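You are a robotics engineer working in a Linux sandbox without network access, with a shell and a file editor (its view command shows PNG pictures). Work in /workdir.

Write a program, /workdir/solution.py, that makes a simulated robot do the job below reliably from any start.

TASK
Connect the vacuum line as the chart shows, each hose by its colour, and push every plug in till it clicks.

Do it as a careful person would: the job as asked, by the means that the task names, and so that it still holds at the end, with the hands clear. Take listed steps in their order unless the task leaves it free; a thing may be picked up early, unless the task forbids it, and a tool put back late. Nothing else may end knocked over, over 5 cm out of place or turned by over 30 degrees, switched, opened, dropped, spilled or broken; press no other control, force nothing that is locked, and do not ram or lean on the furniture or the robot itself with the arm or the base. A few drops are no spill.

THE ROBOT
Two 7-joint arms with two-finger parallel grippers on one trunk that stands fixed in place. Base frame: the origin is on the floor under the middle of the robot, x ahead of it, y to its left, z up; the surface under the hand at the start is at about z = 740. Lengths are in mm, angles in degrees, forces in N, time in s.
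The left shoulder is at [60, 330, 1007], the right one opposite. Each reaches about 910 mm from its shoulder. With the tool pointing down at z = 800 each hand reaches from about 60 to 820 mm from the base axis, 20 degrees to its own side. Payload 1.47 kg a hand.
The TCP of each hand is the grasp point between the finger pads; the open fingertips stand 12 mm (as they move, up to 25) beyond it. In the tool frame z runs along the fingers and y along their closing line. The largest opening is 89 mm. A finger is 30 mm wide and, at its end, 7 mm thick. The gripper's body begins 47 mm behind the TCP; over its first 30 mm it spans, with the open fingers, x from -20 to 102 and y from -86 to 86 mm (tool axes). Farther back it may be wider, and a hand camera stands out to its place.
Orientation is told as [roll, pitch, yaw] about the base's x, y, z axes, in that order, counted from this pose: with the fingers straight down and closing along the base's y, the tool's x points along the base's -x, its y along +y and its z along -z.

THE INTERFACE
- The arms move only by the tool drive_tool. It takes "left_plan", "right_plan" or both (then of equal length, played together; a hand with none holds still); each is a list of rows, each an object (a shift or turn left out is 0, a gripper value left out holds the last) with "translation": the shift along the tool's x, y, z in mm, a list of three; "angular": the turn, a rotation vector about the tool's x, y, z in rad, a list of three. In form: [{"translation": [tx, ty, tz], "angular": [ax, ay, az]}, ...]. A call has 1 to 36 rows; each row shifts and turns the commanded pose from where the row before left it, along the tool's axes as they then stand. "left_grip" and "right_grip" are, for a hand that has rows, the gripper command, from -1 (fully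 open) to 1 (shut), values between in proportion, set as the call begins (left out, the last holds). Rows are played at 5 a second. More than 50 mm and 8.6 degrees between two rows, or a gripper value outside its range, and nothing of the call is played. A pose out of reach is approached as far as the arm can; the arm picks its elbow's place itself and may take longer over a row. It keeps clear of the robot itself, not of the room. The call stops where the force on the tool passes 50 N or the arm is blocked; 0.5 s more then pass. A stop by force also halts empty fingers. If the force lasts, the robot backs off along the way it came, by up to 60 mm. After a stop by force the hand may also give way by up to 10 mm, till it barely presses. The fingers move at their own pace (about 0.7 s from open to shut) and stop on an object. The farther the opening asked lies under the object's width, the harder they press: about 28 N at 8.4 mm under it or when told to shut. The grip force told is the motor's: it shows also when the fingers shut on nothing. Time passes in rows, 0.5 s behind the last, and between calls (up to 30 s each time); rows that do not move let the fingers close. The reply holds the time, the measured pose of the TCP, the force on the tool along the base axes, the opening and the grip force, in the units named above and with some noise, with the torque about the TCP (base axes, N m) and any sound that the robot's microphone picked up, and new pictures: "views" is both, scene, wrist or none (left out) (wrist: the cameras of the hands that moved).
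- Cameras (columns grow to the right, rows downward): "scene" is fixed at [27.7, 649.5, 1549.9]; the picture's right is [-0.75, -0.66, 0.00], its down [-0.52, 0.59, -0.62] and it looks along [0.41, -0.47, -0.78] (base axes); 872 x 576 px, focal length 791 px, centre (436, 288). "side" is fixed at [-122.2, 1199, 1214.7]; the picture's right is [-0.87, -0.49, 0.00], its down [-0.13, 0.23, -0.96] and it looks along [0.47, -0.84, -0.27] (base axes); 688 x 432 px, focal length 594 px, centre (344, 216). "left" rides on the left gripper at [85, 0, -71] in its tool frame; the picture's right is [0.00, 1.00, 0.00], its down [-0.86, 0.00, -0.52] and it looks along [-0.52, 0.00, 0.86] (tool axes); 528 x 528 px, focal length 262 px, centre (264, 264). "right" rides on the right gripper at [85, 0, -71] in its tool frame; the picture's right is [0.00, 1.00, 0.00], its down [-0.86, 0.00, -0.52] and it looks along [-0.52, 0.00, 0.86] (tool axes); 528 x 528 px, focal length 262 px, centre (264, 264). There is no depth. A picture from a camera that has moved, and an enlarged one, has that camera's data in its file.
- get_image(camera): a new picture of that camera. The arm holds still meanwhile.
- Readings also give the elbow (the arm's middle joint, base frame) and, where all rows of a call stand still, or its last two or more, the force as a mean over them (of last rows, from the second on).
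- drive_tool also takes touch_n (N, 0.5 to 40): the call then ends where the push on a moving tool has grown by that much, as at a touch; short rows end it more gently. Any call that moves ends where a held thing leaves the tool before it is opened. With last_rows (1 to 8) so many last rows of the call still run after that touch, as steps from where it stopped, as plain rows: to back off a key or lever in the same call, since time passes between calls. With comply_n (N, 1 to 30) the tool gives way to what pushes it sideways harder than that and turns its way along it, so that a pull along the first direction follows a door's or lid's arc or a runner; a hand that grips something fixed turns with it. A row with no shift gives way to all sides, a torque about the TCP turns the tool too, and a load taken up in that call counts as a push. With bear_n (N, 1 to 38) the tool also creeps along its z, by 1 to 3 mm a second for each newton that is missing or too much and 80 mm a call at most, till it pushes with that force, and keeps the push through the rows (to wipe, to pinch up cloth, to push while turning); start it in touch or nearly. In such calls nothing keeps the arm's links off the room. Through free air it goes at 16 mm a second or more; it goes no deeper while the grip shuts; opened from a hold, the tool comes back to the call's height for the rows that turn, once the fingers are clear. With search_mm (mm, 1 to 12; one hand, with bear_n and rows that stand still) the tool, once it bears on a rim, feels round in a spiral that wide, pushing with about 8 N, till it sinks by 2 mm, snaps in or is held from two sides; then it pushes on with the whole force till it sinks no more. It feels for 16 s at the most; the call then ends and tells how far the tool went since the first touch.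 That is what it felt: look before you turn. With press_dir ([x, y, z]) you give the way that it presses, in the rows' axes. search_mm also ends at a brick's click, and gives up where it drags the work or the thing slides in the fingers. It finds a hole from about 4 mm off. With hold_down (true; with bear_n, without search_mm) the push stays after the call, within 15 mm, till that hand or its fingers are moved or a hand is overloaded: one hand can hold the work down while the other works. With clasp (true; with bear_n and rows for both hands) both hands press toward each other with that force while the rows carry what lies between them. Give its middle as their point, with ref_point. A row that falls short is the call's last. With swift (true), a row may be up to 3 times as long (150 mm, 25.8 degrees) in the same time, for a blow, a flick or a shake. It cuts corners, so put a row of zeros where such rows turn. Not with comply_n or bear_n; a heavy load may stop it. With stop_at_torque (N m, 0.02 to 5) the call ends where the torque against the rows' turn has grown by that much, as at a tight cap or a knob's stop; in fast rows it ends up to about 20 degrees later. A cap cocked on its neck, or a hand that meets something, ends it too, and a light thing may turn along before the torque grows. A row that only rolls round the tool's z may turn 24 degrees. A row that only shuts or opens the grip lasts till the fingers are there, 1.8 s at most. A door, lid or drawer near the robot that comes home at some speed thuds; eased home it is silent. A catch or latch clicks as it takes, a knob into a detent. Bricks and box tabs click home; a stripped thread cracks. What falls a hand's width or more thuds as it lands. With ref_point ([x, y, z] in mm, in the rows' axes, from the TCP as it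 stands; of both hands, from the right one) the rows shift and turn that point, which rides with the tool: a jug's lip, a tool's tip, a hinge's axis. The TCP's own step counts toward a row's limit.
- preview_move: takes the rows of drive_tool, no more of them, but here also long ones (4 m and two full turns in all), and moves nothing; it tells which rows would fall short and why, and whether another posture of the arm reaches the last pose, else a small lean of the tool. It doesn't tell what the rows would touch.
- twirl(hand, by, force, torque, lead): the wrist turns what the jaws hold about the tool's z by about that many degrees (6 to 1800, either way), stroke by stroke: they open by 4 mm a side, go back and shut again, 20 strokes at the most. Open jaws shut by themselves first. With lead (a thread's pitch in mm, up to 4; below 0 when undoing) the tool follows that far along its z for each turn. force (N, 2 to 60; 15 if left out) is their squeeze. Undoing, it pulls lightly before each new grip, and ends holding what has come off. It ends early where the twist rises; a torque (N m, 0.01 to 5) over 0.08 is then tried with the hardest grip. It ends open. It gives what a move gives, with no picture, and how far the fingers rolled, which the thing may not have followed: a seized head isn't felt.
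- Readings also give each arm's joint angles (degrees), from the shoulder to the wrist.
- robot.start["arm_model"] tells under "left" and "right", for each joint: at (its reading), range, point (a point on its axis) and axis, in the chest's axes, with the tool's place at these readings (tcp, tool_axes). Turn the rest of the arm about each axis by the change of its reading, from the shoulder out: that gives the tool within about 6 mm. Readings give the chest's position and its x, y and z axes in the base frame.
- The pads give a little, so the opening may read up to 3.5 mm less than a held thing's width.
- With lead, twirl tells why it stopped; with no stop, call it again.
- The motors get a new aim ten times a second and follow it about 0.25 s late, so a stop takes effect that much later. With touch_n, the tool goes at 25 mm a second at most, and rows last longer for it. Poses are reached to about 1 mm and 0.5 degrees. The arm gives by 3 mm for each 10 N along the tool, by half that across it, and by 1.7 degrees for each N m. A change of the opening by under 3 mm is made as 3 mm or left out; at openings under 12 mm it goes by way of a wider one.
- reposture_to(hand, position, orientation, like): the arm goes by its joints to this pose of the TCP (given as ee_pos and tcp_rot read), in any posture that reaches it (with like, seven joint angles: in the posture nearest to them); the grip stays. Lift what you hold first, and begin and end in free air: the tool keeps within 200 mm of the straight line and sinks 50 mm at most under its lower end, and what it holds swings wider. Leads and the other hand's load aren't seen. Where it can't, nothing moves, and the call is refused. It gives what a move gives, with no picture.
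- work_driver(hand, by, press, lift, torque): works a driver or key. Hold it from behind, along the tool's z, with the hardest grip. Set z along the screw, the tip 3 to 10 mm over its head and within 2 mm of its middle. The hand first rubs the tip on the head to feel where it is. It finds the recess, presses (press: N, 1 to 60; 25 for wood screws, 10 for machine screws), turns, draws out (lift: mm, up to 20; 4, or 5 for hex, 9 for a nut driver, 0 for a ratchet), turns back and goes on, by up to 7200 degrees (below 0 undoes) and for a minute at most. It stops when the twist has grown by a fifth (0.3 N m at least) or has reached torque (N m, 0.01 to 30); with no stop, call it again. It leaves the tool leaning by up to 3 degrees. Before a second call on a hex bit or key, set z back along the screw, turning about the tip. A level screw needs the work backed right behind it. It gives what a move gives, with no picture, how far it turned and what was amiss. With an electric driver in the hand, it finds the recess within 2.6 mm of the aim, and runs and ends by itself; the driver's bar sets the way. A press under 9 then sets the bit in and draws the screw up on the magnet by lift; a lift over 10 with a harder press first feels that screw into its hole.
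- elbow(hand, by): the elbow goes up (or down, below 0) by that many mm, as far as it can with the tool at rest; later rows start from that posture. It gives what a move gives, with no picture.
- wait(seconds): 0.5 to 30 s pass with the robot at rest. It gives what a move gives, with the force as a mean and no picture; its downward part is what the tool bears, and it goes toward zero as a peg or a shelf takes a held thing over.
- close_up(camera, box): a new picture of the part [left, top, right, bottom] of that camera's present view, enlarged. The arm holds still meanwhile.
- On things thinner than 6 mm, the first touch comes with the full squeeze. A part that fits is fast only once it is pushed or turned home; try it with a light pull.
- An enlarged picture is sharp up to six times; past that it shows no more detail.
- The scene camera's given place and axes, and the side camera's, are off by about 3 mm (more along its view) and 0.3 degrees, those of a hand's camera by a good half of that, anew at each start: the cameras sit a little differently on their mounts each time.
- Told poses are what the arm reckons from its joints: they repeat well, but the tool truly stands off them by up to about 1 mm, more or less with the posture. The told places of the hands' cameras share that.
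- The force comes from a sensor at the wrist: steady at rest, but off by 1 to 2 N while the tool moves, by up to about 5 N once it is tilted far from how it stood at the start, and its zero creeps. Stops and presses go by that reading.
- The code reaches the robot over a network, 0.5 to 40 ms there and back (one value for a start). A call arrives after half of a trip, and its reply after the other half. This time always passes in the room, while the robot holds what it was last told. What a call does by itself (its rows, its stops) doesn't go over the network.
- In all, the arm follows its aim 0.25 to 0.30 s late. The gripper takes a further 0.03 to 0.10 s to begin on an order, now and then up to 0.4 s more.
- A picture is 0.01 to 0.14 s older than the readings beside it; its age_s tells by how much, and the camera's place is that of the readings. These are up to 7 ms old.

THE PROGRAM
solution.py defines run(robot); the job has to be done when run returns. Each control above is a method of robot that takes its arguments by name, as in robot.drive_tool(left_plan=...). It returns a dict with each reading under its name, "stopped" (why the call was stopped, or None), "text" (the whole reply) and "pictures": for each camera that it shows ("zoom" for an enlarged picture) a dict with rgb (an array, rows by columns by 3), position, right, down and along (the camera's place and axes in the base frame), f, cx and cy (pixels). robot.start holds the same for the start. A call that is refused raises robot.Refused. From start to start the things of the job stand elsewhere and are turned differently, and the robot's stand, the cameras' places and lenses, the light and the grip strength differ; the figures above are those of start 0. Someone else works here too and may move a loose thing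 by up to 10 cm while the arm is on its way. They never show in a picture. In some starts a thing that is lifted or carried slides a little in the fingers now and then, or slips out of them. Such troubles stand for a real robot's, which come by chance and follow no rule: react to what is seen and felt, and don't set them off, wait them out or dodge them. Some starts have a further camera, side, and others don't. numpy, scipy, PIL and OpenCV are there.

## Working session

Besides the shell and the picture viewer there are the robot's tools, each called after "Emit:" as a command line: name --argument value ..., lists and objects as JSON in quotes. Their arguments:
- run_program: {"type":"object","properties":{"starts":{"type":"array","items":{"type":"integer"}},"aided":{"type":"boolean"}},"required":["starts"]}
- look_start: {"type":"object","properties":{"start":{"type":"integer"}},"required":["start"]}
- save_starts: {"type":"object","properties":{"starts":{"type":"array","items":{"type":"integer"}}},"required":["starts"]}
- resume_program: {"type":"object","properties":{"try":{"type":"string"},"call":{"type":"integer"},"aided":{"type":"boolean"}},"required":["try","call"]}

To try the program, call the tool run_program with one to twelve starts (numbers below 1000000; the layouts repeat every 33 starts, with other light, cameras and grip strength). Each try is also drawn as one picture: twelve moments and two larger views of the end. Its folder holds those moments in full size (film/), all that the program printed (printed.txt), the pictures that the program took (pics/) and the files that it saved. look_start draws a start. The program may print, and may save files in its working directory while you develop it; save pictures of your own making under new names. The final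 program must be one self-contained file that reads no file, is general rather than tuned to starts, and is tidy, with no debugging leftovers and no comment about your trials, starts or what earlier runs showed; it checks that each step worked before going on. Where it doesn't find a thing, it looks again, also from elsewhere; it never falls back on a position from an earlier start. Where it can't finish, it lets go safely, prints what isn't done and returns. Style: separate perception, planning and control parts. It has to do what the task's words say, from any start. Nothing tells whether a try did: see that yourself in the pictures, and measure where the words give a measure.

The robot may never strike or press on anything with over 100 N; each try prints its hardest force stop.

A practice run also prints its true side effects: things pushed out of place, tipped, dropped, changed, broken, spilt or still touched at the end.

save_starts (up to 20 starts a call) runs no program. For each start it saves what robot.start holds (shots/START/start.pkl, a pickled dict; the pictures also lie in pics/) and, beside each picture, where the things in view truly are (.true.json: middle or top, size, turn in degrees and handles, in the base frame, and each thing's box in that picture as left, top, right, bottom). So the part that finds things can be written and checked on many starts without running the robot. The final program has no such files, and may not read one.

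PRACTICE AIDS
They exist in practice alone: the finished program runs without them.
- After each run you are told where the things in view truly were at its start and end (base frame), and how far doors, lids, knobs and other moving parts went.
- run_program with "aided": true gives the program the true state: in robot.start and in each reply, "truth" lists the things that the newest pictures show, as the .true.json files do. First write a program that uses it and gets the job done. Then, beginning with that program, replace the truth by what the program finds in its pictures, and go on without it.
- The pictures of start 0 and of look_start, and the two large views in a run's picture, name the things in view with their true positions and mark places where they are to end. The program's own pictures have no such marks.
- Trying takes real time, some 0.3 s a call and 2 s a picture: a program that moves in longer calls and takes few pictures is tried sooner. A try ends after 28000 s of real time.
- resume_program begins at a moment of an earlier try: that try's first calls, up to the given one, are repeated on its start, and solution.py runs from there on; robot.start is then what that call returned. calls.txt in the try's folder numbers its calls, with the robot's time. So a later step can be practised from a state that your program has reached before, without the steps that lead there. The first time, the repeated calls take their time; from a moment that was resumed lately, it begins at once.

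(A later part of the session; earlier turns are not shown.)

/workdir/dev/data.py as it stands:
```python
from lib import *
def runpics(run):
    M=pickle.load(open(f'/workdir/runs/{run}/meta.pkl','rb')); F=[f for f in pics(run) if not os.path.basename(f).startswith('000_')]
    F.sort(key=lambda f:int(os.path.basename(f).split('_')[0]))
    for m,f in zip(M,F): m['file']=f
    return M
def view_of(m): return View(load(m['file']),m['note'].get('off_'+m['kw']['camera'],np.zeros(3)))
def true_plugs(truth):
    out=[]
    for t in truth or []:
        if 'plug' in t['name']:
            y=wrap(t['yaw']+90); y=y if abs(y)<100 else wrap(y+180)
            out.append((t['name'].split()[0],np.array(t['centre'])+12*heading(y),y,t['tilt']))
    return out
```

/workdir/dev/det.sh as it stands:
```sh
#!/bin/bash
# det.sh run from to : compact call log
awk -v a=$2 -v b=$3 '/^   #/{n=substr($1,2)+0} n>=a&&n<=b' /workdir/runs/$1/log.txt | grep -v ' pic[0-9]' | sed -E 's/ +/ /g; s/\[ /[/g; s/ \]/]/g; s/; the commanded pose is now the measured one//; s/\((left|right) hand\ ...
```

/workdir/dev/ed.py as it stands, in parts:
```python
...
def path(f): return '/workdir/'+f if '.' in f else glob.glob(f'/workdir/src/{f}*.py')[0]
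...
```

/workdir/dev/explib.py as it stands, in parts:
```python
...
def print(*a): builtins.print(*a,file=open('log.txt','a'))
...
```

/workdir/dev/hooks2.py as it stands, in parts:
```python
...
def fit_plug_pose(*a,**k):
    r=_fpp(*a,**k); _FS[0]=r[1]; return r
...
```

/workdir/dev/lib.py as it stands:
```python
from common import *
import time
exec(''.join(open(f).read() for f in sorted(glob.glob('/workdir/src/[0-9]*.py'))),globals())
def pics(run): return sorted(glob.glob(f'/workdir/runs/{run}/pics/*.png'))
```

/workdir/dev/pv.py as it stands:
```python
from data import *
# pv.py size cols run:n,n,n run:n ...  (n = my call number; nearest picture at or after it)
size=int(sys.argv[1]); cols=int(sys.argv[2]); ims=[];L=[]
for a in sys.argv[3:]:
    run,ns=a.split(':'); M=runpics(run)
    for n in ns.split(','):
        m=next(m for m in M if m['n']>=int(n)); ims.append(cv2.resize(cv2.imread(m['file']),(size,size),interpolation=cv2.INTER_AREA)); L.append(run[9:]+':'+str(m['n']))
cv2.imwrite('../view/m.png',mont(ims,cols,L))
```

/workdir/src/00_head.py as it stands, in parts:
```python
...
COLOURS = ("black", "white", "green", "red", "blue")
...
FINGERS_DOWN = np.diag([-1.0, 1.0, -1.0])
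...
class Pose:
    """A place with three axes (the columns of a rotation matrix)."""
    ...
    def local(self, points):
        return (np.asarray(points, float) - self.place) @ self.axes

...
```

```bash
cd /workdir; bash dev/det.sh 017_start59 257 281 125 | grep -v " press "; bash dev/det.sh 017_start55 377 386 110;  bash dev/det.sh 017_start49 332 339 110; cd dev; python3 pv.py 400 4 017_start59:255,261,268,279,288,388 017_start55:253,375,383 017_start64:267,281,294
```

```text
 #257 l descend [520.5 24.8 869.4] [0.2 -8 28.4] F [0.2 -0.2 -0.2] w 22.0 0.1
 #258 l descend [520.2 24.5 765.6] [0 -8.2 28.7] F [0 -0.1 -0.2] w 22.0 0.0
 #259 l take [495.4 11.3 761.7] [-0.3 -7.8 28.8] F [0.8 0.1 -0.6] w 22.0 0.3
 #260 l touch_down [495.3 12.1 759.8] [0 -8.1 28.8] F [0.5 0.1 0.1] w 22.0 0.1 row 5 : T
 #261 l take [495.3 12.1 759.9] [0 -8.1 28.9] F [0.6 -0.1 -0.1] w 16.4 28.0
HELD 0.46 [-9.5 -0.2 -3.2] 3 err [5.8 -0.1 -3.6 2.8]
 #263 l plug_in [495.4 12.3 762.5] [0 -8.1 28.9] F [0.6 0.1 -1.2] w 16.4 27.6
 #264 l plug_in [495.1 12.1 813.2] [0 -8.1 28.8] F [0.4 0.1 -1.4] w 16.4 28.3
 #265 l plug_in [532.1 31 817.6] [-0.2 -5.3 8.2] F [0.2 -0.3 -1.4] w 16.4 27.8
 #266 l plug_in [534 31.4 788.3] [0.2 -5.3 7.6] F [0.1 0 -0.6] w 16.4 27.7
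HELD 0.55 [0.3 0.3 0.2] 1 err [6.1 0.5 -4.4 3.9]
 ring [0.1 2.3 0.8]
 #268 l aim [538.2 34.1 795.5] [0 -4.5 7.8] F [0 -0.4 -1.2] w 16.4 27.6
 #269 l insert [551.7 35.7 794.5] [0.1 -4.3 7.7] F [-2.3 -0.6 -2] w 16.4 28.0
HELD 0.52 [-0.1 0.1 -0.2] -1 err [5.6 0.1 -4.9 4]
 #274 l press_home [554.3 36.4 794.2] [0.2 -3.3 7.7] F [-2.1 -1.2 -1.1] w 23.2 0.0
REGRIP 6.7
 #275 l grip_in_socket [540.5 34.3 788.5] [-0.1 -8.1 8.1] F [0.4 0.3 -0.2] w 23.6 0.0
 #276 l grip_in_socket [540.5 34.3 788.4] [-0.1 -8.1 8.1] F [0.4 0.1 -0.3] w 0.0 22.8
SETBACK no plug shows between the fingers
 #278 l withdraw [540.5 34.3 788.4] [-0.1 -8.1 8.1] F [0.4 0.2 -0.2] w 12.0 0.0
 #279 l withdraw [536.1 33.8 857] [-0.1 -8.1 8.1] F [0.2 -0.1 -0.7] w 12.0 0.0
 #280 l withdraw [470.5 25 972.4] [-0.1 -8.2 8.1] F [0.9 0.2 -0.4] w 12.0 0.0
 #281 l withdraw [470.7 24.8 972.4] [-0.1 -8.1 8.1] F [0.3 0 -0.6] w 88.8 0.1
 #377 l descend [445.1 -111.1 789.3] [0.1 -8.3 44.7] F [0.3 0.3 0.6] w 22.0 0.3
 #378 l edge_in [440.1 -106 788.2] [0.2 -7.7 44.7] F [0.2 0 -0.4] w 22.0 0.0
 #379 l touch_down [440.4 -106.1 771.7] [0.1 -8.3 45.2] F [0.3 0.4 1.2] w 22.0 0.1 row 15 : T
 #380 l edge_in [443.7 -108.3 774.1] [-0.3 -7.8 44.8] F [-0.2 -0.1 0] w 22.0 0.7
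 #381 l touch_down [444.6 -109.2 771.8] [-0.2 -7.7 44.7] F [0.1 0.5 1.3] w 22.0 0.2 row 5 : T
 #382 l edge_in [447.7 -113 774.5] [0.2 -8.3 44.7] F [-0.4 0.2 -0.2] w 22.0 0.2
 #383 l touch_down [448.4 -113.1 771.8] [0.1 -8.4 44.7] F [0.4 0.6 1.6] w 22.0 0.8 row 5 : T
 #384 l take [446.8 -113.4 771.7] [-0.2 -8.2 45.3] F [-1.1 0.9 0.5] w 16.3 27.8
SETBACK no plug shows between the fingers
 #386 l withdraw [447.5 -113.5 772.6] [-0.3 -8.3 45.2] F [1.2 0.3 0.9] w 27.9 0.0
 #332 r edge_in [466.4 -131 779.4] [0.2 -8.2 -7.6] F [-0.5 0 0.5] w 21.8 0.0
 #333 r touch_down [465.5 -130.7 769.8] [0.2 -8.2 -7.7] F [-0.4 0.2 0.9] w 21.8 0.2 row 10 : T
 #334 r edge_in [464.2 -135.5 772.6] [-0.1 -7.8 -7.6] F [-0.8 0.2 0.8] w 21.8 0.4
 #335 r touch_down [465.1 -136 767.4] [0 -7.8 -7.6] F [-0.6 0.1 2.6] w 21.8 0.1 row 7 : T
 #336 r edge_in [463.9 -141.5 769] [-0.3 -8.1 -7.1] F [-0.6 0.6 1.4] w 21.8 0.8
 #337 r touch_down [464.2 -141.6 768] [-0.3 -8.1 -7.1] F [-0.6 0 2] w 21.8 0.0 row 4 : T
SETBACK the fingers did not get down to the bench
 #338 r withdraw [459.9 -143.1 857.2] [-0.3 -8.1 -7.1] F [-0.7 0.2 0.3] w 21.8 0.0
 #339 r withdraw [414.9 -144.5 974] [-0.2 -8.2 -7] F [-1 0 0.6] w 21.8 0.1
```

View /workdir/view/m.png

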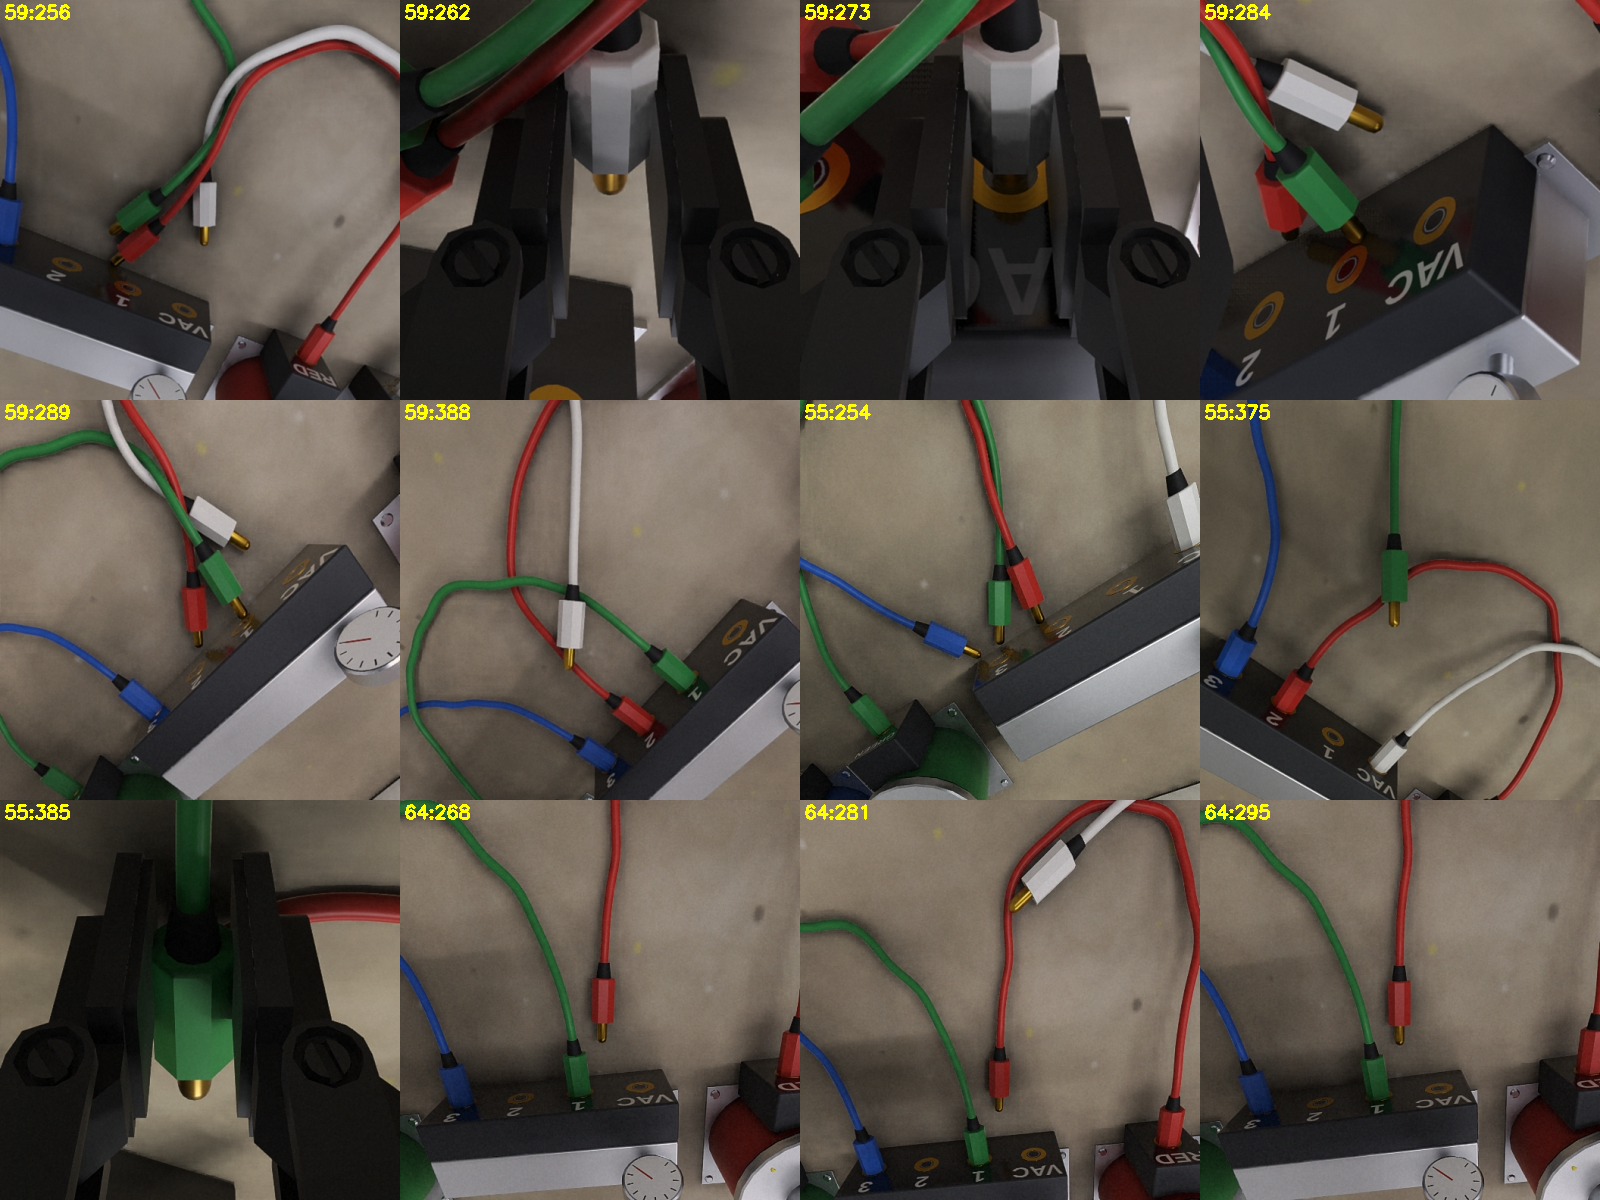

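```bash
cd /workdir/dev; cat > th.py <<'E'
from data import *
from multiprocessing import Pool
np.set_printoptions(precision=1,suppress=True)
def one(a):
    run,m=a; v=view_of(m)
    P=Pose(np.array(m['ee_pos']),Rotation.from_euler('xyz',m['tcp_rot'],degrees=True).as_matrix()@FINGERS_DOWN); E=P@Pose(*m['note']['held'])
    a,sa=fit_plug_pose(v,E,(9,.7,6,33),(3,1,1,10)); b,sb=fit_plug_pose(v,E,(18,.7,6,33),(3,1,1,10))
    T=[t for t in true_plugs(m['truth']) if t[0]==COLOURS[m['note']['colour']]]; t=min(T,key=lambda t:np.linalg.norm(t[1]-P.place))
    if np.linalg.norm(a.place-b.place)>1.5: print(run,m['n'],t[0],round(sa,2),a.local(t[1]),round(sb,2),b.local(t[1]),E.local(b.place))
    return m['note']['colour'],sb
J=[]
for r in sorted(glob.glob('/workdir/runs/017*')):
    run=os.path.basename(r); J+=[(run,m) for m in runpics(run) if m['who'].endswith('plug_in/look_between_fingers')]
with Pool(2) as p: R=np.array(p.map(one,J))
print(len(R),[(c,np.percentile(R[R[:,0]==c,1]*100,[0,10,50])) for c in range(5)])
E
OMP_NUM_THREADS=1 timeout 570 python3 th.py
```

```text
017_start55 385 green 0.26 [1.1 0.  7.2] 0.44 [-11.1   0.2   6.8] [13.9 -0.1  6.5]
017_start59 262 white 0.46 [-5.8  0.1  3.6] 0.5 [-1.8  0.2  0.7] [-13.7  -0.4  -0.6]
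112 [(0, array([41.1, 52.4, 56.9])), (1, array([49.7, 62. , 69.7])), (2, array([43.6, 58.6, 66.6])), (3, array([42.5, 59. , 65.8])), (4, array([56.7, 62.4, 66.3]))]
```

```bash
cd /workdir; wc -l src/*.py; cat src/00_head.py src/10_view.py src/20_sockets.py
```

```text
  100 src/00_head.py
  129 src/10_view.py
   91 src/20_sockets.py
   54 src/25_chart.py
  195 src/30_plugs.py
   65 src/35_held.py
   69 src/50_kinematics.py
  272 src/60_plan.py
  150 src/70_control.py
  456 src/80_job.py
 1581 total
"""Connect the vacuum line: every hose goes, by its colour, into the sockets that the chart gives it.

Lengths are in mm, angles in degrees, forces in N, places in the robot's base frame.
"""
from collections import Counter
from dataclasses import dataclass, replace
from functools import partial
from itertools import product

import cv2
import numpy as np
from scipy import ndimage
from scipy.optimize import least_squares
from scipy.spatial.transform import Rotation

COLOURS = ("black", "white", "green", "red", "blue")
BLACK, WHITE, GREEN, RED, BLUE, BRASS, BARE, UNSEEN = range(8)
SOCKET_COUNT = 2 * len(COLOURS)
UP = np.array([0.0, 0.0, 1.0])

# A plug is measured along its axis from its shoulder, the face of the body that carries the pin.
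BODY_LENGTH = 30.0
BODY_RADIUS = 8.3
PIN_LENGTH = 16.0
PIN_RADIUS = 3.8
BOOT_LENGTH = 10.0
BOOT_RADII = (5.2, 3.7)
HOSE_RADIUS = 3.0

RING_OUTER = 10.5
RING_INNER = 6.0
SOCKET_HEIGHT = 39.5
NOMINAL_BENCH = 740.0

FINGER_WIDTH = 30.0
FINGER_THICKNESS = 7.0
FULL_OPENING = 89.0


def heading(yaw):
    """The level unit vector at this angle from straight ahead."""
    return np.array([np.cos(np.radians(yaw)), np.sin(np.radians(yaw)), 0.0])


def yaw_of(vector):
    return float(np.degrees(np.arctan2(vector[1], vector[0])))


def wrap(angle):
    return (angle + 180.0) % 360.0 - 180.0


def unit(vectors):
    return vectors / np.linalg.norm(vectors, axis=-1, keepdims=True)


def frame(yaw, pitch=0.0):
    """Axes (as columns) whose x points along the yaw and is raised by the pitch."""
    return Rotation.from_euler("xyz", [0.0, -pitch, yaw], degrees=True).as_matrix()


FINGERS_DOWN = np.diag([-1.0, 1.0, -1.0])


@dataclass
class Pose:
    """A place with three axes (the columns of a rotation matrix)."""
    place: np.ndarray
    axes: np.ndarray

    def apply(self, points):
        return np.asarray(points, float) @ self.axes.T + self.place

    def local(self, points):
        return (np.asarray(points, float) - self.place) @ self.axes

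    def inverse(self):
        return Pose(-self.place @ self.axes, self.axes.T)

    def moved(self, shift):
        return Pose(self.place + shift, self.axes)

    def turned(self, point, axis, angle):
        """This pose turned about the axis through the point."""
        turn = Rotation.from_rotvec(axis * angle, degrees=True).as_matrix()
        return Pose(point - turn @ point, turn) @ self

    def __matmul__(self, other):
        return Pose(self.apply(other.place), self.axes @ other.axes)


def tool_pose(place, yaw, lean=0.0):
    """The tool with its camera trailing, heading along the yaw, the fingers leaning forward."""
    return Pose(np.array(place, float), frame(yaw, lean) @ FINGERS_DOWN)


def lean_of(tool):
    return np.degrees(np.arcsin(-tool.axes[2, 0]))


# ======================================================================================
# Perception
# ======================================================================================

class View:
    """A picture with its camera. `offset` corrects the camera's place, along its own axes."""

    def __init__(self, picture, offset=(0.0, 0.0, 0.0)):
        self.rgb = np.asarray(picture["rgb"], np.float32)
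        axes = np.column_stack([picture[name] for name in ("right", "down", "along")])
        self.camera = Pose(np.asarray(picture["position"], float) + axes @ offset, axes)
        self.focal = picture["f"]
        self.centre = np.array([picture["cx"], picture["cy"]]) - 0.5

    def project(self, points):
        local = self.camera.local(points)
        return self.centre + self.focal * local[..., :2] / np.maximum(local[..., 2:], 1.0)

    def rays(self, pixels):
        flat = (np.asarray(pixels, float) - self.centre) / self.focal
        return unit(np.concatenate([flat, np.ones_like(flat[..., :1])], -1) @ self.camera.axes.T)

    def on_plane(self, pixels, point, normal):
        rays = self.rays(pixels)
        return self.camera.place + rays * (((point - self.camera.place) @ normal) / (rays @ normal))[..., None]

    def scale(self, point):
        """Pixels per mm at this point."""
        return self.focal / self.camera.local(point)[2]

    def shows(self, points, margin=0.0):
        pixels = self.project(points)
        return ((pixels >= margin) & (pixels <= np.array(self.rgb.shape[1::-1]) - 1 - margin)).all(-1)


def smooth(image, sigma):
    return cv2.GaussianBlur(np.asarray(image, np.float32), (0, 0), sigma)


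def sample(image, pixels):
    return ndimage.map_coordinates(image, [pixels[..., 1], pixels[..., 0]], order=1, mode="nearest")


@dataclass
class Outline:
    """Points on the rim of a model, with the rim's direction and a direction out of the model."""
    points: np.ndarray
    along: np.ndarray
    outward: np.ndarray

    @staticmethod
    def edge(start, end, outward, count=8):
        points = np.linspace(start, end, count)
        return Outline(points, np.tile(unit(points[-1] - points[0]), (count, 1)),
                       np.tile(np.asarray(outward, float), (count, 1)))

    @staticmethod
    def join(parts):
        return Outline(*(np.concatenate([getattr(part, name) for part in parts])
                         for name in ("points", "along", "outward")))


def fit_outline(view, signal, outline, place, spread, reaches, contrast):
    """Fit a model's rim to the places where `signal` drops by about `contrast` or more.

    `place(values, points)` puts model points into the base frame; the values start at zero and are
    expected within `spread`. Edges are sought within each of `reaches` (mm) in turn.
    Returns the values and which rim points lie on an edge.
    """
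    spread = np.asarray(spread, float)
    values = np.zeros(len(spread))
    for reach in reaches:
        scale = view.scale(place(values, outline.points).mean(0))
        pixels = view.project(place(values, outline.points))
        along, outward = (view.project(place(values, outline.points + 0.1 * way)) - pixels
                          for way in (outline.along, outline.outward))
        normals = unit(along[:, ::-1] * [1, -1])
        normals *= np.sign((normals * outward).sum(1))[:, None]

        span = max(2.0, reach * scale)
        steps = np.arange(-span - 3, span + 3.01, 0.25)
        profiles = sample(signal, pixels[:, None] + steps[:, None] * normals[:, None])
        drops = -16 * ndimage.gaussian_filter1d(profiles, 5, order=1)
        peaks = np.r_["1", np.diff(drops) < 0, [[False]] * len(drops)]
        peaks &= np.r_["1", [[False]] * len(drops), np.diff(drops) >= 0] & (abs(steps) <= span)
        merit = peaks * np.tanh(np.maximum(drops, 0) / contrast / 2) * (1 - 0.4 * (steps / span) ** 2)
        best = merit.argmax(1)
        rows = np.arange(len(best))
        weights = np.clip(peaks[rows, best] * drops[rows, best] / contrast, 0, 1) ** 2
        edges = pixels + steps[best, None] * normals
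        noise = max(0.6, 0.15 * span)

        def misses(trial):
            return ((view.project(place(trial, outline.points)) - edges) * normals).sum(1) / noise

        def residuals(trial):
            miss = misses(trial)
            return np.r_[weights * np.sign(miss) * np.sqrt(np.log1p(miss ** 2)), trial / spread]

        values = least_squares(residuals, values, x_scale=spread, max_nfev=20, diff_step=None).x
    return values, (weights > 0.4) & (abs(misses(values)) < 2)


def finger_outline(opening):
    """The rim of the wide open fingers as their own camera sees it, in the tool's frame."""
    parts = []
    for side in (-1, 1):
        inner, outer = side * opening / 2, side * (opening / 2 + FINGER_THICKNESS)
        parts += [Outline.edge([15.1, inner + 3.5 * side, 10.6], [15.1, outer - side, 10.6], [0, 0, 1], 6),
                  Outline.edge([15.1, outer, 7.6], [15.1, outer, -2.4], [0, side, 0]),
                  Outline.edge([10, inner, 10.9], [-12, inner, 10.9], [0, -side, 0]),
                  Outline.edge([-14.9, inner, 5.6], [-14.9, inner, -18.4], [0, -side, 0])]
    return Outline.join(parts)


def camera_offset(views, tool, opening):
    """How far a hand camera sits off its told place, from where its own open fingers show.

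    The views differ in background, so the brightest value of each pixel leaves only the fingers dark.
    `tool` is the tool's pose at the last view. Returns None if the fingers don't stand out.
    """
    view = views[-1]
    darkness = -np.max([each.rgb.mean(2) for each in views], 0)
    offset, found = fit_outline(view, darkness, finger_outline(opening),
                                lambda shift, points: tool.apply(points) - view.camera.axes @ shift,
                                (4, 4, 4), (5, 3, 1.5, 1), 25)
    return offset if found.mean() > 0.6 else None


def amber(rgb):
    """How strongly each pixel has the yellow-brown of brass pins and socket rings."""
    return np.minimum(rgb[..., 0], 1.6 * rgb[..., 1]) - 1.3 * rgb[..., 2]


def ring_outline():
    angles = np.linspace(0, 2 * np.pi, 40, endpoint=False)
    radial = np.column_stack([0 * angles, np.cos(angles), np.sin(angles)])
    along = np.cross([1, 0, 0], radial)
    return Outline.join([Outline(RING_OUTER * radial, along, radial), Outline(RING_INNER * radial, along, -radial)])


def fit_ring(view, guess, yaw, depth_spread, reaches=(2, 1, 0.5)):
    """The middle of the socket ring near `guess`, and the share of its rim that shows."""
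    sight = unit(guess - view.camera.place)
    side = unit(np.cross(UP, sight))
    ways = np.array([side, np.cross(sight, side), sight])
    axes = frame(yaw)
    values, found = fit_outline(view, amber(view.rgb), ring_outline(),
                                lambda shift, points: points @ axes.T + guess + shift @ ways,
                                (5, 5, depth_spread), reaches, 10)
    return guess + values @ ways, found.mean()


def find_ring(view, guess, yaw):
    """The middle of the empty socket near `guess` in a view from close by, or None."""
    for aside, up in product((0, -5, 5), repeat=2):
        middle, share = fit_ring(view, guess + frame(yaw) @ [0, aside, up], yaw, 6, (4, 3, 2, 1, 0.5))
        if share > 0.6 and np.linalg.norm(middle - guess) < 15:
            return middle
    return None


def find_rings(view, yaw):
    """The middles of all empty socket rings in a view; their distance is judged by their size."""
    hue, saturation, value = cv2.split(cv2.cvtColor(smooth(view.rgb, 0.8) / 255, cv2.COLOR_RGB2HSV))
    mask = ((hue > 24) & (hue < 56) & (saturation > 0.55) & (value > 0.12)).astype(np.uint8)
    contours, nesting = cv2.findContours(mask, cv2.RETR_CCOMP, cv2.CHAIN_APPROX_NONE)
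    rings = []
    for index, contour in enumerate(contours):
        if nesting[0, index, 2] < 0 or len(contour) < 20:
            continue
        pixels = contour[:, 0].astype(float)
        guess = view.on_plane(cv2.fitEllipse(contour)[0], (NOMINAL_BENCH + SOCKET_HEIGHT) * UP, UP)
        if not 100 < view.camera.local(guess)[2] < 1200:
            continue
        radii = np.linalg.norm(view.on_plane(pixels, guess, heading(yaw)) - guess, axis=1) / RING_OUTER
        if radii.min() > 0.5 and radii.max() < 1.6:
            middle, share = fit_ring(view, guess, yaw, 40)
            if share > 0.6:
                rings.append(middle)
    return rings


class Bench:
    """The row of sockets from left to right, the way into them, the bench top and its depth before them.

    Its pose is at the foot of the panels, in the middle of the row: x into the sockets, y to the left.
    """

    def __init__(self, rings, yaw, top):
        self.rings, self.yaw, self.top = rings, yaw, top
        self.depth = np.inf
        self.pose = Pose(np.r_[(rings[0, :2] + rings[-1, :2]) / 2, top], frame(yaw))
        self.row = self.pose.local(rings)[:, 1]

    def point(self, place, height=BODY_RADIUS):
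        """The point in the base frame that lies over a place in the bench's frame."""
        return self.pose.apply([*place, height])


def find_bench(views, yaw=0.0, top=None):
    """The sockets that stand in one level row, from several views; None if there is no such row."""
    sightings = [(view.camera.place, ring) for view in views for ring in find_rings(view, yaw)]
    if len(sightings) < 3:
        return None
    eyes, rings = (np.array(part) for part in zip(*sightings))
    height = np.median(rings[:, 2]) if top is None else top + SOCKET_HEIGHT
    rings = eyes + (rings - eyes) * ((height - eyes[:, 2]) / (rings - eyes)[:, 2])[:, None]

    lines = [abs((rings - a) @ unit(np.cross(b - a, UP))) < 12
             for a in rings for b in rings if b[1] - a[1] > 80]
    if not lines:
        return None
    rings = rings[max(lines, key=np.sum)]
    rings = rings[np.argsort(-rings[:, 1])]
    sockets = np.array([group.mean(0) for group in np.split(rings, np.nonzero(np.diff(rings[:, 1]) < -22)[0] + 1)])
    slope = np.polyfit(sockets[:, 1], sockets[:, 0], 1)[0]
    return Bench(sockets, -np.degrees(np.arctan(slope)), height - SOCKET_HEIGHT)
```

```bash
cd /workdir; cat src/80_job.py
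```

```text
class GiveUp(Exception):
    """The job can't go on."""


class Setback(Exception):
    """A step didn't work; the job goes on with empty hands and a new look."""


class Worker:
    """One arm's work down among the hoses."""

    def __init__(self, arm, bench):
        self.arm, self.bench = arm, bench
        self.inward = heading(bench.yaw)
        self.held = None    # the pose of the plug between the fingers, in the tool's frame
        self.roll = 0.0     # of the tool about the pin, during the push

    def descend(self, grasp, opening, height):
        """Bring the fingers from above to this height over a grasp pose."""
        arm, above = self.arm, grasp.moved(110 * UP)
        arm.move(above.moved(40 * UP), above, opening=opening)
        if not arm.is_at(above) or arm.move(grasp.moved(height * UP), step=5, touch_n=3)["stopped"]:
            raise Setback("the fingers' way down is barred")

    def touch_down(self, grasp, doubt=4.0):
        """Lower the fingers slowly till they touch. Returns how far over the grasp pose that is."""
        if not self.arm.move(grasp.moved(-doubt * UP), step=1.5, touch_n=3)["stopped"]:
            raise Setback("the bench top was not felt")
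        return self.arm.pose.place[2] - grasp.place[2]

    def withdraw(self):
        """Let go, rise out from between the hoses and open wide. A hose that clings is given slack."""
        arm = self.arm
        if arm.reading("finger_force") > 3:
            arm.grip(min(arm.opening + 12, RELEASE_OPENING))
        for force in (4, 4, 6, 6, 15):
            low = arm.pose
            rise = self.bench.top + 125 - low.place[2]
            if rise < 10 or not arm.move(low.moved(rise * UP - 4 * self.inward), step=5, touch_n=force)["stopped"]:
                break
            arm.move(low.moved(8 * UP + 15 * unit(arm.force * [1, 1, 0] - 0.1 * self.inward)), step=5, touch_n=12)
        out, _, height = self.bench.pose.local(arm.pose.place)
        unwound = arm.pose.turned(arm.pose.place, UP, arm.joints[-1] - np.clip(arm.joints[-1], -145, 145))
        arm.move(unwound.moved((HOVER_HEIGHT + 20 - height) * UP - max(out + 100, 0) * self.inward))
        arm.grip(FULL_OPENING)

    def edge_in(self, landing, grasp, opening):
        """Come down half over the plug, nudge aside what lies next to it, and shove it off that if need be."""
        arm, height, away = self.arm, 2 * BODY_RADIUS, unit(landing.place - grasp.place)
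        self.descend(landing, opening, height + 3)
        for shove in (1.5, 7, 13):
            shoved = grasp.moved(shove * away)
            arm.move(shoved.moved((height + 2.7) * UP), step=3, touch_n=5)
            height = self.touch_down(shoved)
            if height < 2:
                break
        return height

    def take(self, hold, lean):
        """Close the fingers on a hold. Where it is cramped, they may come to rest on a hose beside it."""
        arm, bench = self.arm, self.bench
        landing, grasp = (grasp_pose(bench.point(spot.place), spot.yaw + bench.yaw, lean, bench.top)
                          for spot in (hold.landing or hold, hold))
        if hold.landing and hold.landing.back == hold.back:
            height = self.edge_in(landing, grasp, hold.opening)
        else:
            self.descend(landing, hold.opening, 7)
            if hold.landing and arm.move(landing.moved(3 * UP), grasp.moved(3 * UP), step=3, touch_n=4)["stopped"]:
                raise Setback("the fingers did not slide along to the plug")
            height = self.touch_down(grasp)
        if height > (3 if hold.back <= LAST_HOLD and hold.room >= ENOUGH_ROOM else 8):
            raise Setback("the fingers did not get down to the bench")
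        arm.grip(0)
        if not HOSE_RADIUS / 2 < arm.opening < hold.width + 8:
            raise Setback("the fingers closed on something else")
        self.held = grasp_pose(np.array([-hold.back, 0, 0]), 0, lean, height - BODY_RADIUS).inverse()

    def drag(self, shift):
        """Draw what is held along the bench; where it catches, ease off again."""
        arm, start = self.arm, self.arm.pose
        shift = self.bench.pose.axes @ [*shift, 0]
        end = start.moved(shift)
        if arm.move(start.moved(4 * UP), end.moved(4 * UP), end.moved(2 * UP), step=5, touch_n=5)["stopped"]:
            arm.move(start.moved(0.7 * (arm.pose.place - start.place)), step=5)

    def look_between_fingers(self):
        """See anew how the plug sits between the fingers, if it still does. Returns the view."""
        arm = self.arm
        view = arm.look_at(arm.pose.apply([-15, 0, 17]), 85)
        plug = find_held_plug(view, arm.pose @ self.held) if arm.holds_plug else None
        if plug is None:
            raise Setback("no plug shows between the fingers")
        self.held = arm.pose.inverse() @ plug
        return view

    def rolled(self, pose, socket):
        return pose.turned(self.bench.rings[socket], self.inward, self.roll)

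    def before(self, socket, distance, height=0.0):
        """The tool's pose with the held plug's pin at this distance from a socket."""
        tip = self.bench.rings[socket] - distance * self.inward + height * UP
        return self.rolled(aiming_pose(self.held, tip, self.bench.yaw), socket)

    def choose_roll(self, via, push, socket):
        """Find the roll with which the joints stay best within their range on the way to a push."""
        kinematics = self.arm.kinematics
        postures = kinematics.follow(self.arm.joints, via)
        cost, self.roll = best_roll(kinematics, self.bench, postures, push, self.bench.rings[socket], ROLLS)
        if cost == np.inf:
            raise Setback("the arm does not get to the socket from here")

    def plug_in(self, way_out, socket):
        """Draw the held plug back by `way_out`, carry it to its socket and push it home; or else lay it back."""
        arm = self.arm
        self.look_between_fingers()
        passed = [arm.pose.moved(3 * UP)]
        out = passed[0].moved(way_out * heading(yaw_of(arm.pose.axes[:, 0])))
        too_near = max(0.0, (out.place - self.before(socket, STAND_OFF).place) @ self.inward)
        high = out.moved((CARRY_HEIGHT - 3) * UP - too_near * self.inward)
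        self.choose_roll([out, high], self.before(socket, -PIN_LENGTH - 5), socket)
        over = self.before(socket, STAND_OFF).moved((CARRY_HEIGHT + BODY_RADIUS - SOCKET_HEIGHT) * UP)
        try:
            for pose in (out, high, over, self.before(socket, STAND_OFF, -LOOK_DROP)):
                if arm.move(pose, step=5, touch_n=7)["stopped"] or not arm.is_at(pose) or not arm.holds_plug:
                    raise Setback("the plug was caught or lost on the way")
                passed.append(pose)
            self.insert(socket)
        except Setback:
            if arm.opening > HOSE_RADIUS:
                arm.move(passed.pop(), step=4, touch_n=40)
                arm.move(arm.pose, *passed[::-1], step=5, touch_n=7)
            raise

    def aim(self, socket):
        """Bring the pin in line with the socket, by how both show in one picture."""
        arm = self.arm
        for _ in range(3):
            ring = find_ring(self.look_between_fingers(), self.bench.rings[socket], self.bench.yaw)
            if ring is not None:
                self.bench.rings[socket] = ring
                if arm.is_at(self.before(socket, STAND_OFF, -LOOK_DROP), 6, 5):
                    break
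            arm.move(self.before(socket, STAND_OFF + 3, -LOOK_DROP), step=4, touch_n=7)
        arm.move(self.before(socket, 6), step=4, touch_n=7)

    def insert(self, socket):
        """Put the held plug into the socket before it; the second time, feel for the hole."""
        arm = self.arm
        for feel in (False, True):
            self.aim(socket)
            clicks = arm.link.clicks
            arm.move(self.before(socket, -PIN_LENGTH / 2), step=2, touch_n=6)
            if feel and self.gap(socket) > PIN_LENGTH - 3:
                arm.play([{}] * 5, bear_n=10, press_dir=(self.inward @ arm.pose.axes).tolist(), search_mm=5)
            if self.press_home(socket, clicks):
                return
            arm.move(self.before(socket, 6), self.before(socket, STAND_OFF, -LOOK_DROP), step=3, touch_n=40)
        raise Setback("the plug did not click")

    def gap(self, socket):
        """The way that the held plug has still to go."""
        return (self.bench.rings[socket] - self.arm.pose.apply(self.held.place)) @ self.inward

    def finger_gap(self, socket):
        return (self.bench.rings[socket] - self.arm.pose.apply([-FINGER_WIDTH / 2, 0, FINGERTIP])) @ self.inward

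    def press_home(self, socket, clicks):
        """Push till the plug clicks. If its pin is in without a click, take it anew and push harder."""
        arm = self.arm
        for most in (34, 41, 41):
            arm.press(self.inward, most, self.finger_gap(socket) - 0.5, clicks)
            if arm.link.clicks > clicks:
                return True
            self.look_between_fingers()
            if self.gap(socket) > PIN_LENGTH - 5:
                break
            arm.grip(2 * BODY_RADIUS + 7)
            self.grip_in_socket(socket, self.gap(socket), max(LEANS[0], lean_of(arm.pose)))
        return False

    def grip_in_socket(self, socket, gap, lean):
        """Close the fingers on a plug that sticks in its socket but stands out by `gap`."""
        arm = self.arm
        plug = Pose(self.bench.rings[socket] - gap * self.inward, frame(self.bench.yaw))
        grasp = grasp_pose(plug.apply([-BEST_HOLD, 0, 0]), self.bench.yaw, lean, plug.place[2] - BODY_RADIUS - 3)
        from_above = not arm.is_at(grasp, 60, 180)
        if from_above:
            self.choose_roll([], grasp, socket)
        grasp, plug = self.rolled(grasp, socket), self.rolled(plug, socket)
        if from_above:
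            arm.move(grasp.moved(120 * plug.axes[:, 2]), grasp.moved(80 * plug.axes[:, 2]), opening=RELEASE_OPENING)
        arm.move(grasp, step=4, touch_n=5)
        if not arm.is_at(grasp):
            raise Setback("the fingers did not get round the plug")
        arm.grip(0)
        self.held = arm.pose.inverse() @ plug
        self.look_between_fingers()


class Job:
    """The whole job, with both arms."""

    def __init__(self, robot):
        self.link = Link(robot)
        self.arms = {hand: Arm(self.link, hand) for hand in ("left", "right")}
        self.bench = None
        self.wiring = ()
        self.seated = set()
        self.tries = Counter()
        self.stubborn = set()   # the sockets whose plug is to be drawn elsewhere before the next try
        self.socket = None      # the one that is being worked on
        self.random = np.random.default_rng(0)

    def whim(self):
        """A little chance in each choice about a plug that gives trouble, so that a failure is not just repeated."""
        return self.random.normal() * np.clip(self.tries[self.socket] - 1, 0, 2)

    # ---- getting to know the place

    def survey(self):
        """Find the sockets, from several places if need be. Returns the views that show them."""
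        arms = sorted(self.arms.values(), key=lambda arm: arm.side * arm.pose.place[1])
        earlier = {arm: [arm.lens] for arm in arms}
        for ahead, aside in ((400, 200), (520, 230), (330, 260), (620, 200)):
            views = []
            for arm in arms:
                place = np.array([ahead, aside * arm.side, NOMINAL_BENCH + WATCH_HEIGHT + 20])
                arm.reposture(*relaxed_pose(arm.kinematics, place, 0, 20))
            for arm in arms:
                earlier[arm].append(View(self.link.call("get_image", camera=arm.hand)["pictures"][arm.hand]))
                offset = camera_offset(earlier[arm], arm.pose, arm.opening)
                if offset is not None:
                    arm.camera_offset = offset
                size = arm.lens.rgb.shape[0]
                views += [arm.zoom((column, 0.44 * size), 0.53 * size) for column in (0, size)]
            rough = find_bench(views)
            self.bench = rough and find_bench(views, rough.yaw)
            if self.bench and len(self.bench.rings) == SOCKET_COUNT:
                return views
        raise GiveUp("the sockets were not all found")

    def read_wiring(self):
        for hand, place, lean in (("left", (-40, 40, 340), 40), ("right", (-40, -40, 340), 40),
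                                  ("left", (-80, 200, 300), 50), ("right", (-80, -200, 300), 50)):
            arm = self.arms[hand]
            self.make_way(arm, [self.bench.pose.apply(place)])
            arm.reposture(*relaxed_pose(arm.kinematics, self.bench.pose.apply(place), self.bench.yaw, lean))
            diagram = find_diagram(arm.look())
            for shift in (2, 0, -2) if diagram else ():
                middles, size = diagram
                view = arm.zoom(middles.mean(0) + [shift * size, 0], 12 * size)
                enlarged = find_diagram(view)
                self.wiring = enlarged and read_chart(view, *enlarged)
                if self.wiring:
                    return
        raise GiveUp("the chart could not be read")

    def touch_bench(self, views):
        """Feel the bench's height at a bare spot and place the sockets anew with it."""
        plans = self.overview()
        depth = bench_depth(plans)
        arm, plan = self.arms["left"], plans[0]
        bare = np.minimum(ndimage.distance_transform_edt(plan.labels == BARE), 70)
        away = np.linalg.norm((plan.places - self.bench.pose.local(arm.pose.place)[:2]) * [4, 1], axis=2)
        place = plan.places.reshape(-1, 2)[(bare - away / 8).argmax()]
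        spot = self.bench.point(place)
        worker, lean = self.hover(LEANS, place, -15, spot, -15)
        grasp = grasp_pose(spot, self.bench.yaw - 15, lean, self.bench.top)
        worker.descend(grasp, 26, 18)
        height = worker.touch_down(grasp, doubt=15)
        worker.withdraw()
        self.bench = find_bench(views, self.bench.yaw, self.bench.top + height)
        self.bench.depth = depth

    # ---- looking

    def watch(self, arm, aside):
        place = self.bench.point([-165, arm.side * aside], WATCH_HEIGHT)
        return arm.reposture(*relaxed_pose(arm.kinematics, place, self.bench.yaw))

    def watch_with_both(self, aside):
        for arm in sorted(self.arms.values(), key=lambda arm: arm.side * self.bench.pose.local(arm.pose.place)[1]):
            self.watch(arm, aside)

    def make_way(self, arm, places):
        """Put the other hand well aside of the places where this one is to work."""
        other = next(other for other in self.arms.values() if other is not arm)
        self.watch(other, np.clip(330 + max(other.side * self.bench.pose.local(places)[:, 1]), WATCH_POSTS[0], 500))

    def overview(self, aside=WATCH_POSTS[0], closely=False):
        self.watch_with_both(aside)
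        return [Map(view, self.bench) for arm in self.arms.values()
                for view in (arm.look_closely() if closely else [arm.look()])]

    def sockets_of(self, colour):
        return {socket for socket, wanted in enumerate(self.wiring) if wanted == colour}

    def loose_plugs_in(self, plan, colour):
        return [plug for plug in find_plugs(plan, colour)
                if not any(plug.is_in(socket) for socket in self.sockets_of(colour) & self.seated)]

    def find_loose_plugs(self):
        """The plugs that are still to go in. If some don't show clearly, look again from elsewhere."""
        sightings = {colour: [] for colour in set(self.wiring) if self.sockets_of(colour) - self.seated}
        for aside in WATCH_POSTS:
            plans = self.overview(aside, closely=aside != WATCH_POSTS[0])
            plugs = []
            for colour, seen in sightings.items():
                seen += [plug for plan in plans for plug in self.loose_plugs_in(plan, colour)]
                plugs += distinct(seen)[:len(self.sockets_of(colour) - self.seated)]
            clear = [plug for plug in plugs if plug.score > CLEAR_PLUG]
            if len(clear) + len(self.seated) == SOCKET_COUNT:
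                break
        return clear or plugs

    def look_down(self, arm, plug):
        """The plug as the hand over it sees it now."""
        def distance(seen):
            return np.linalg.norm(seen.place - plug.place) + abs(wrap(seen.yaw - plug.yaw))

        view = arm.zoom((arm.lens.centre[0], 0), 0.57 * arm.lens.rgb.shape[0])
        seen = min(self.loose_plugs_in(Map(view, self.bench), plug.colour), key=distance, default=None)
        if seen is None or distance(seen) > 55:
            raise Setback("the plug is no longer where it was seen")
        return Access(seen, self.wiring, self.seated)

    def gap_at(self, arm, socket):
        """How far the plug in a socket stands out, as this hand sees it; None if no plug shows there."""
        ring = self.bench.rings[socket]
        return plug_gap(arm.look_at(ring - BODY_LENGTH / 2 * heading(self.bench.yaw), 130), ring, self.bench.yaw)

    def inspect(self, sockets):
        """Strike those sockets off the done ones whose plug isn't home. Returns those where it is half in."""
        gaps = dict.fromkeys(sockets)
        for aside in WATCH_POSTS:
            self.watch_with_both(aside)
            for socket in [socket for socket, gap in gaps.items() if gap is None or gap > FLUSH]:
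                arm = min(self.arms.values(), key=lambda arm: np.linalg.norm(arm.pose.place - self.bench.rings[socket]))
                gap = self.gap_at(arm, socket)
                gaps[socket] = gaps[socket] if gap is None else gap
            doubtful = {socket for socket, gap in gaps.items() if gap is None or gap > FLUSH}
            if not doubtful & self.seated:
                break
        self.seated -= doubtful
        return [socket for socket, gap in gaps.items() if gap is not None and socket not in self.seated]

    # ---- steps

    def hover(self, leans, start, start_yaw, goal, goal_yaw, rolls=(0,)):
        """Bring the hand that suits this carry over its start (in the bench's frame). Returns it and its lean."""
        bench = self.bench
        start = bench.point(start)
        routes = plan_routes({hand: arm.kinematics for hand, arm in self.arms.items()}, bench, leans, rolls,
                             start, start_yaw + bench.yaw, goal, goal_yaw + bench.yaw)
        for route in routes:
            route.cost += 0.01 * abs(route.joints - self.arms[route.hand].joints).sum() + 3 * self.whim()
        for route in sorted(routes, key=lambda route: route.cost):
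            arm = self.arms[route.hand]
            self.make_way(arm, [start, goal, route.hover.place])
            if arm.reposture(route.hover, route.joints):
                return Worker(arm, bench), route.lean
        raise Setback("no hand reaches the plug")

    def pull_free(self, step):
        """Draw a plug along the bench to where it lies free and no hose will come to cover it."""
        bench, plug = self.bench, step.plug
        others = [socket for socket in range(SOCKET_COUNT) if socket not in self.seated and socket != step.socket]

        def shadow(place):
            return step.aside * max((shadow_of(bench.row, self.wiring, other, place) for other in others), default=0)

        self.stubborn.discard(step.socket)
        behind = plug.along(-80)
        worker, _ = self.hover(LEANS, behind, plug.yaw, bench.point(behind), plug.yaw)
        pull = self.look_down(worker.arm, plug).best_pull(shadow, 20 + 15 * (self.tries[step.socket] % 7), self.whim)
        if pull is None:
            raise Setback("there is no place to take the hose")
        hold, shift = pull
        worker, lean = self.hover(hold.leans, hold.place, hold.yaw, bench.point(hold.place + shift), hold.yaw)
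        worker.take(hold, lean)
        worker.drag(shift)

    def connect(self, step):
        """Put one plug in. If it can't be taken for that, or has failed again and again, it is drawn free first."""
        bench, plug = self.bench, step.plug
        if step.aside or step.socket in self.stubborn:
            return self.pull_free(step)
        self.stubborn.add(step.socket)
        leans = safe_leans(plug.along(-BEST_HOLD - 4), plug.yaw, bench.row[sorted(self.seated)]) or LEANS
        goal = bench.rings[step.socket] - BEST_HOLD * heading(bench.yaw)
        worker, least = self.hover(leans, plug.along(-BEST_HOLD), plug.yaw, goal, 0, ROLLS)
        access = self.look_down(worker.arm, plug)
        hold = access.push_hold() or access.tight_hold(self.whim)
        if hold is None:
            return self.pull_free(step)
        worker.take(hold, next((lean for lean in hold.leans if lean >= least), hold.leans[-1]))
        if self.tries[step.socket] < 2:
            self.stubborn.discard(step.socket)
        worker.plug_in(access.way_out(hold), step.socket)
        self.seated.add(step.socket)
        self.stubborn.discard(step.socket)

    def press_again(self, socket):
        """Push home a plug that sticks half in its socket."""
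        place = np.array([-BODY_LENGTH, self.bench.row[socket]])
        worker, lean = self.hover(LEANS, place, 0, self.bench.point(place + [10, 0], SOCKET_HEIGHT), 0, ROLLS)
        gap = self.gap_at(worker.arm, socket)
        if gap is None:
            raise Setback("no plug shows in the socket")
        worker.grip_in_socket(socket, gap, lean)
        if not worker.press_home(socket, self.link.clicks):
            worker.arm.move(worker.before(socket, STAND_OFF + 10), step=3, touch_n=40)
            worker.insert(socket)
        self.seated.add(socket)

    def clear_hands(self):
        for arm in self.arms.values():
            if self.bench and (arm.pose.place[2] < self.bench.top + HOVER_HEIGHT - 30 or arm.opening < FULL_OPENING - 10):
                Worker(arm, self.bench).withdraw()

    def run(self):
        views = self.survey()
        self.read_wiring()
        self.touch_bench(views)
        failed = []
        for _ in range(MOST_STEPS):
            doubted = range(SOCKET_COUNT) if len(self.seated) == SOCKET_COUNT else failed
            half_in = self.inspect(doubted) if doubted else []
            if len(self.seated) == SOCKET_COUNT:
                return
            if half_in:
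                self.socket, action = half_in[0], partial(self.press_again, half_in[0])
            else:
                plugs = self.find_loose_plugs()
                if not plugs:
                    raise GiveUp("a plug was not found")
                step = next_step(plugs, self.wiring, self.seated, self.tries)
                self.socket, action = step.socket, partial(self.connect, step)
            try:
                action()
                failed = []
            except (Setback, self.link.robot.Refused):
                failed = [self.socket]
            self.tries[self.socket] += 1
            self.clear_hands()
        raise GiveUp("too many steps went wrong")


def run(robot):
    job = Job(robot)
    try:
        job.run()
    except (GiveUp, Setback, robot.Refused) as reason:
        missing = [str(socket + 1) for socket in range(SOCKET_COUNT) if socket not in job.seated]
        print(f"Not done: {reason}. Sockets, counted from the left, with no plug home: {', '.join(missing)}.")
        job.clear_hands()
```

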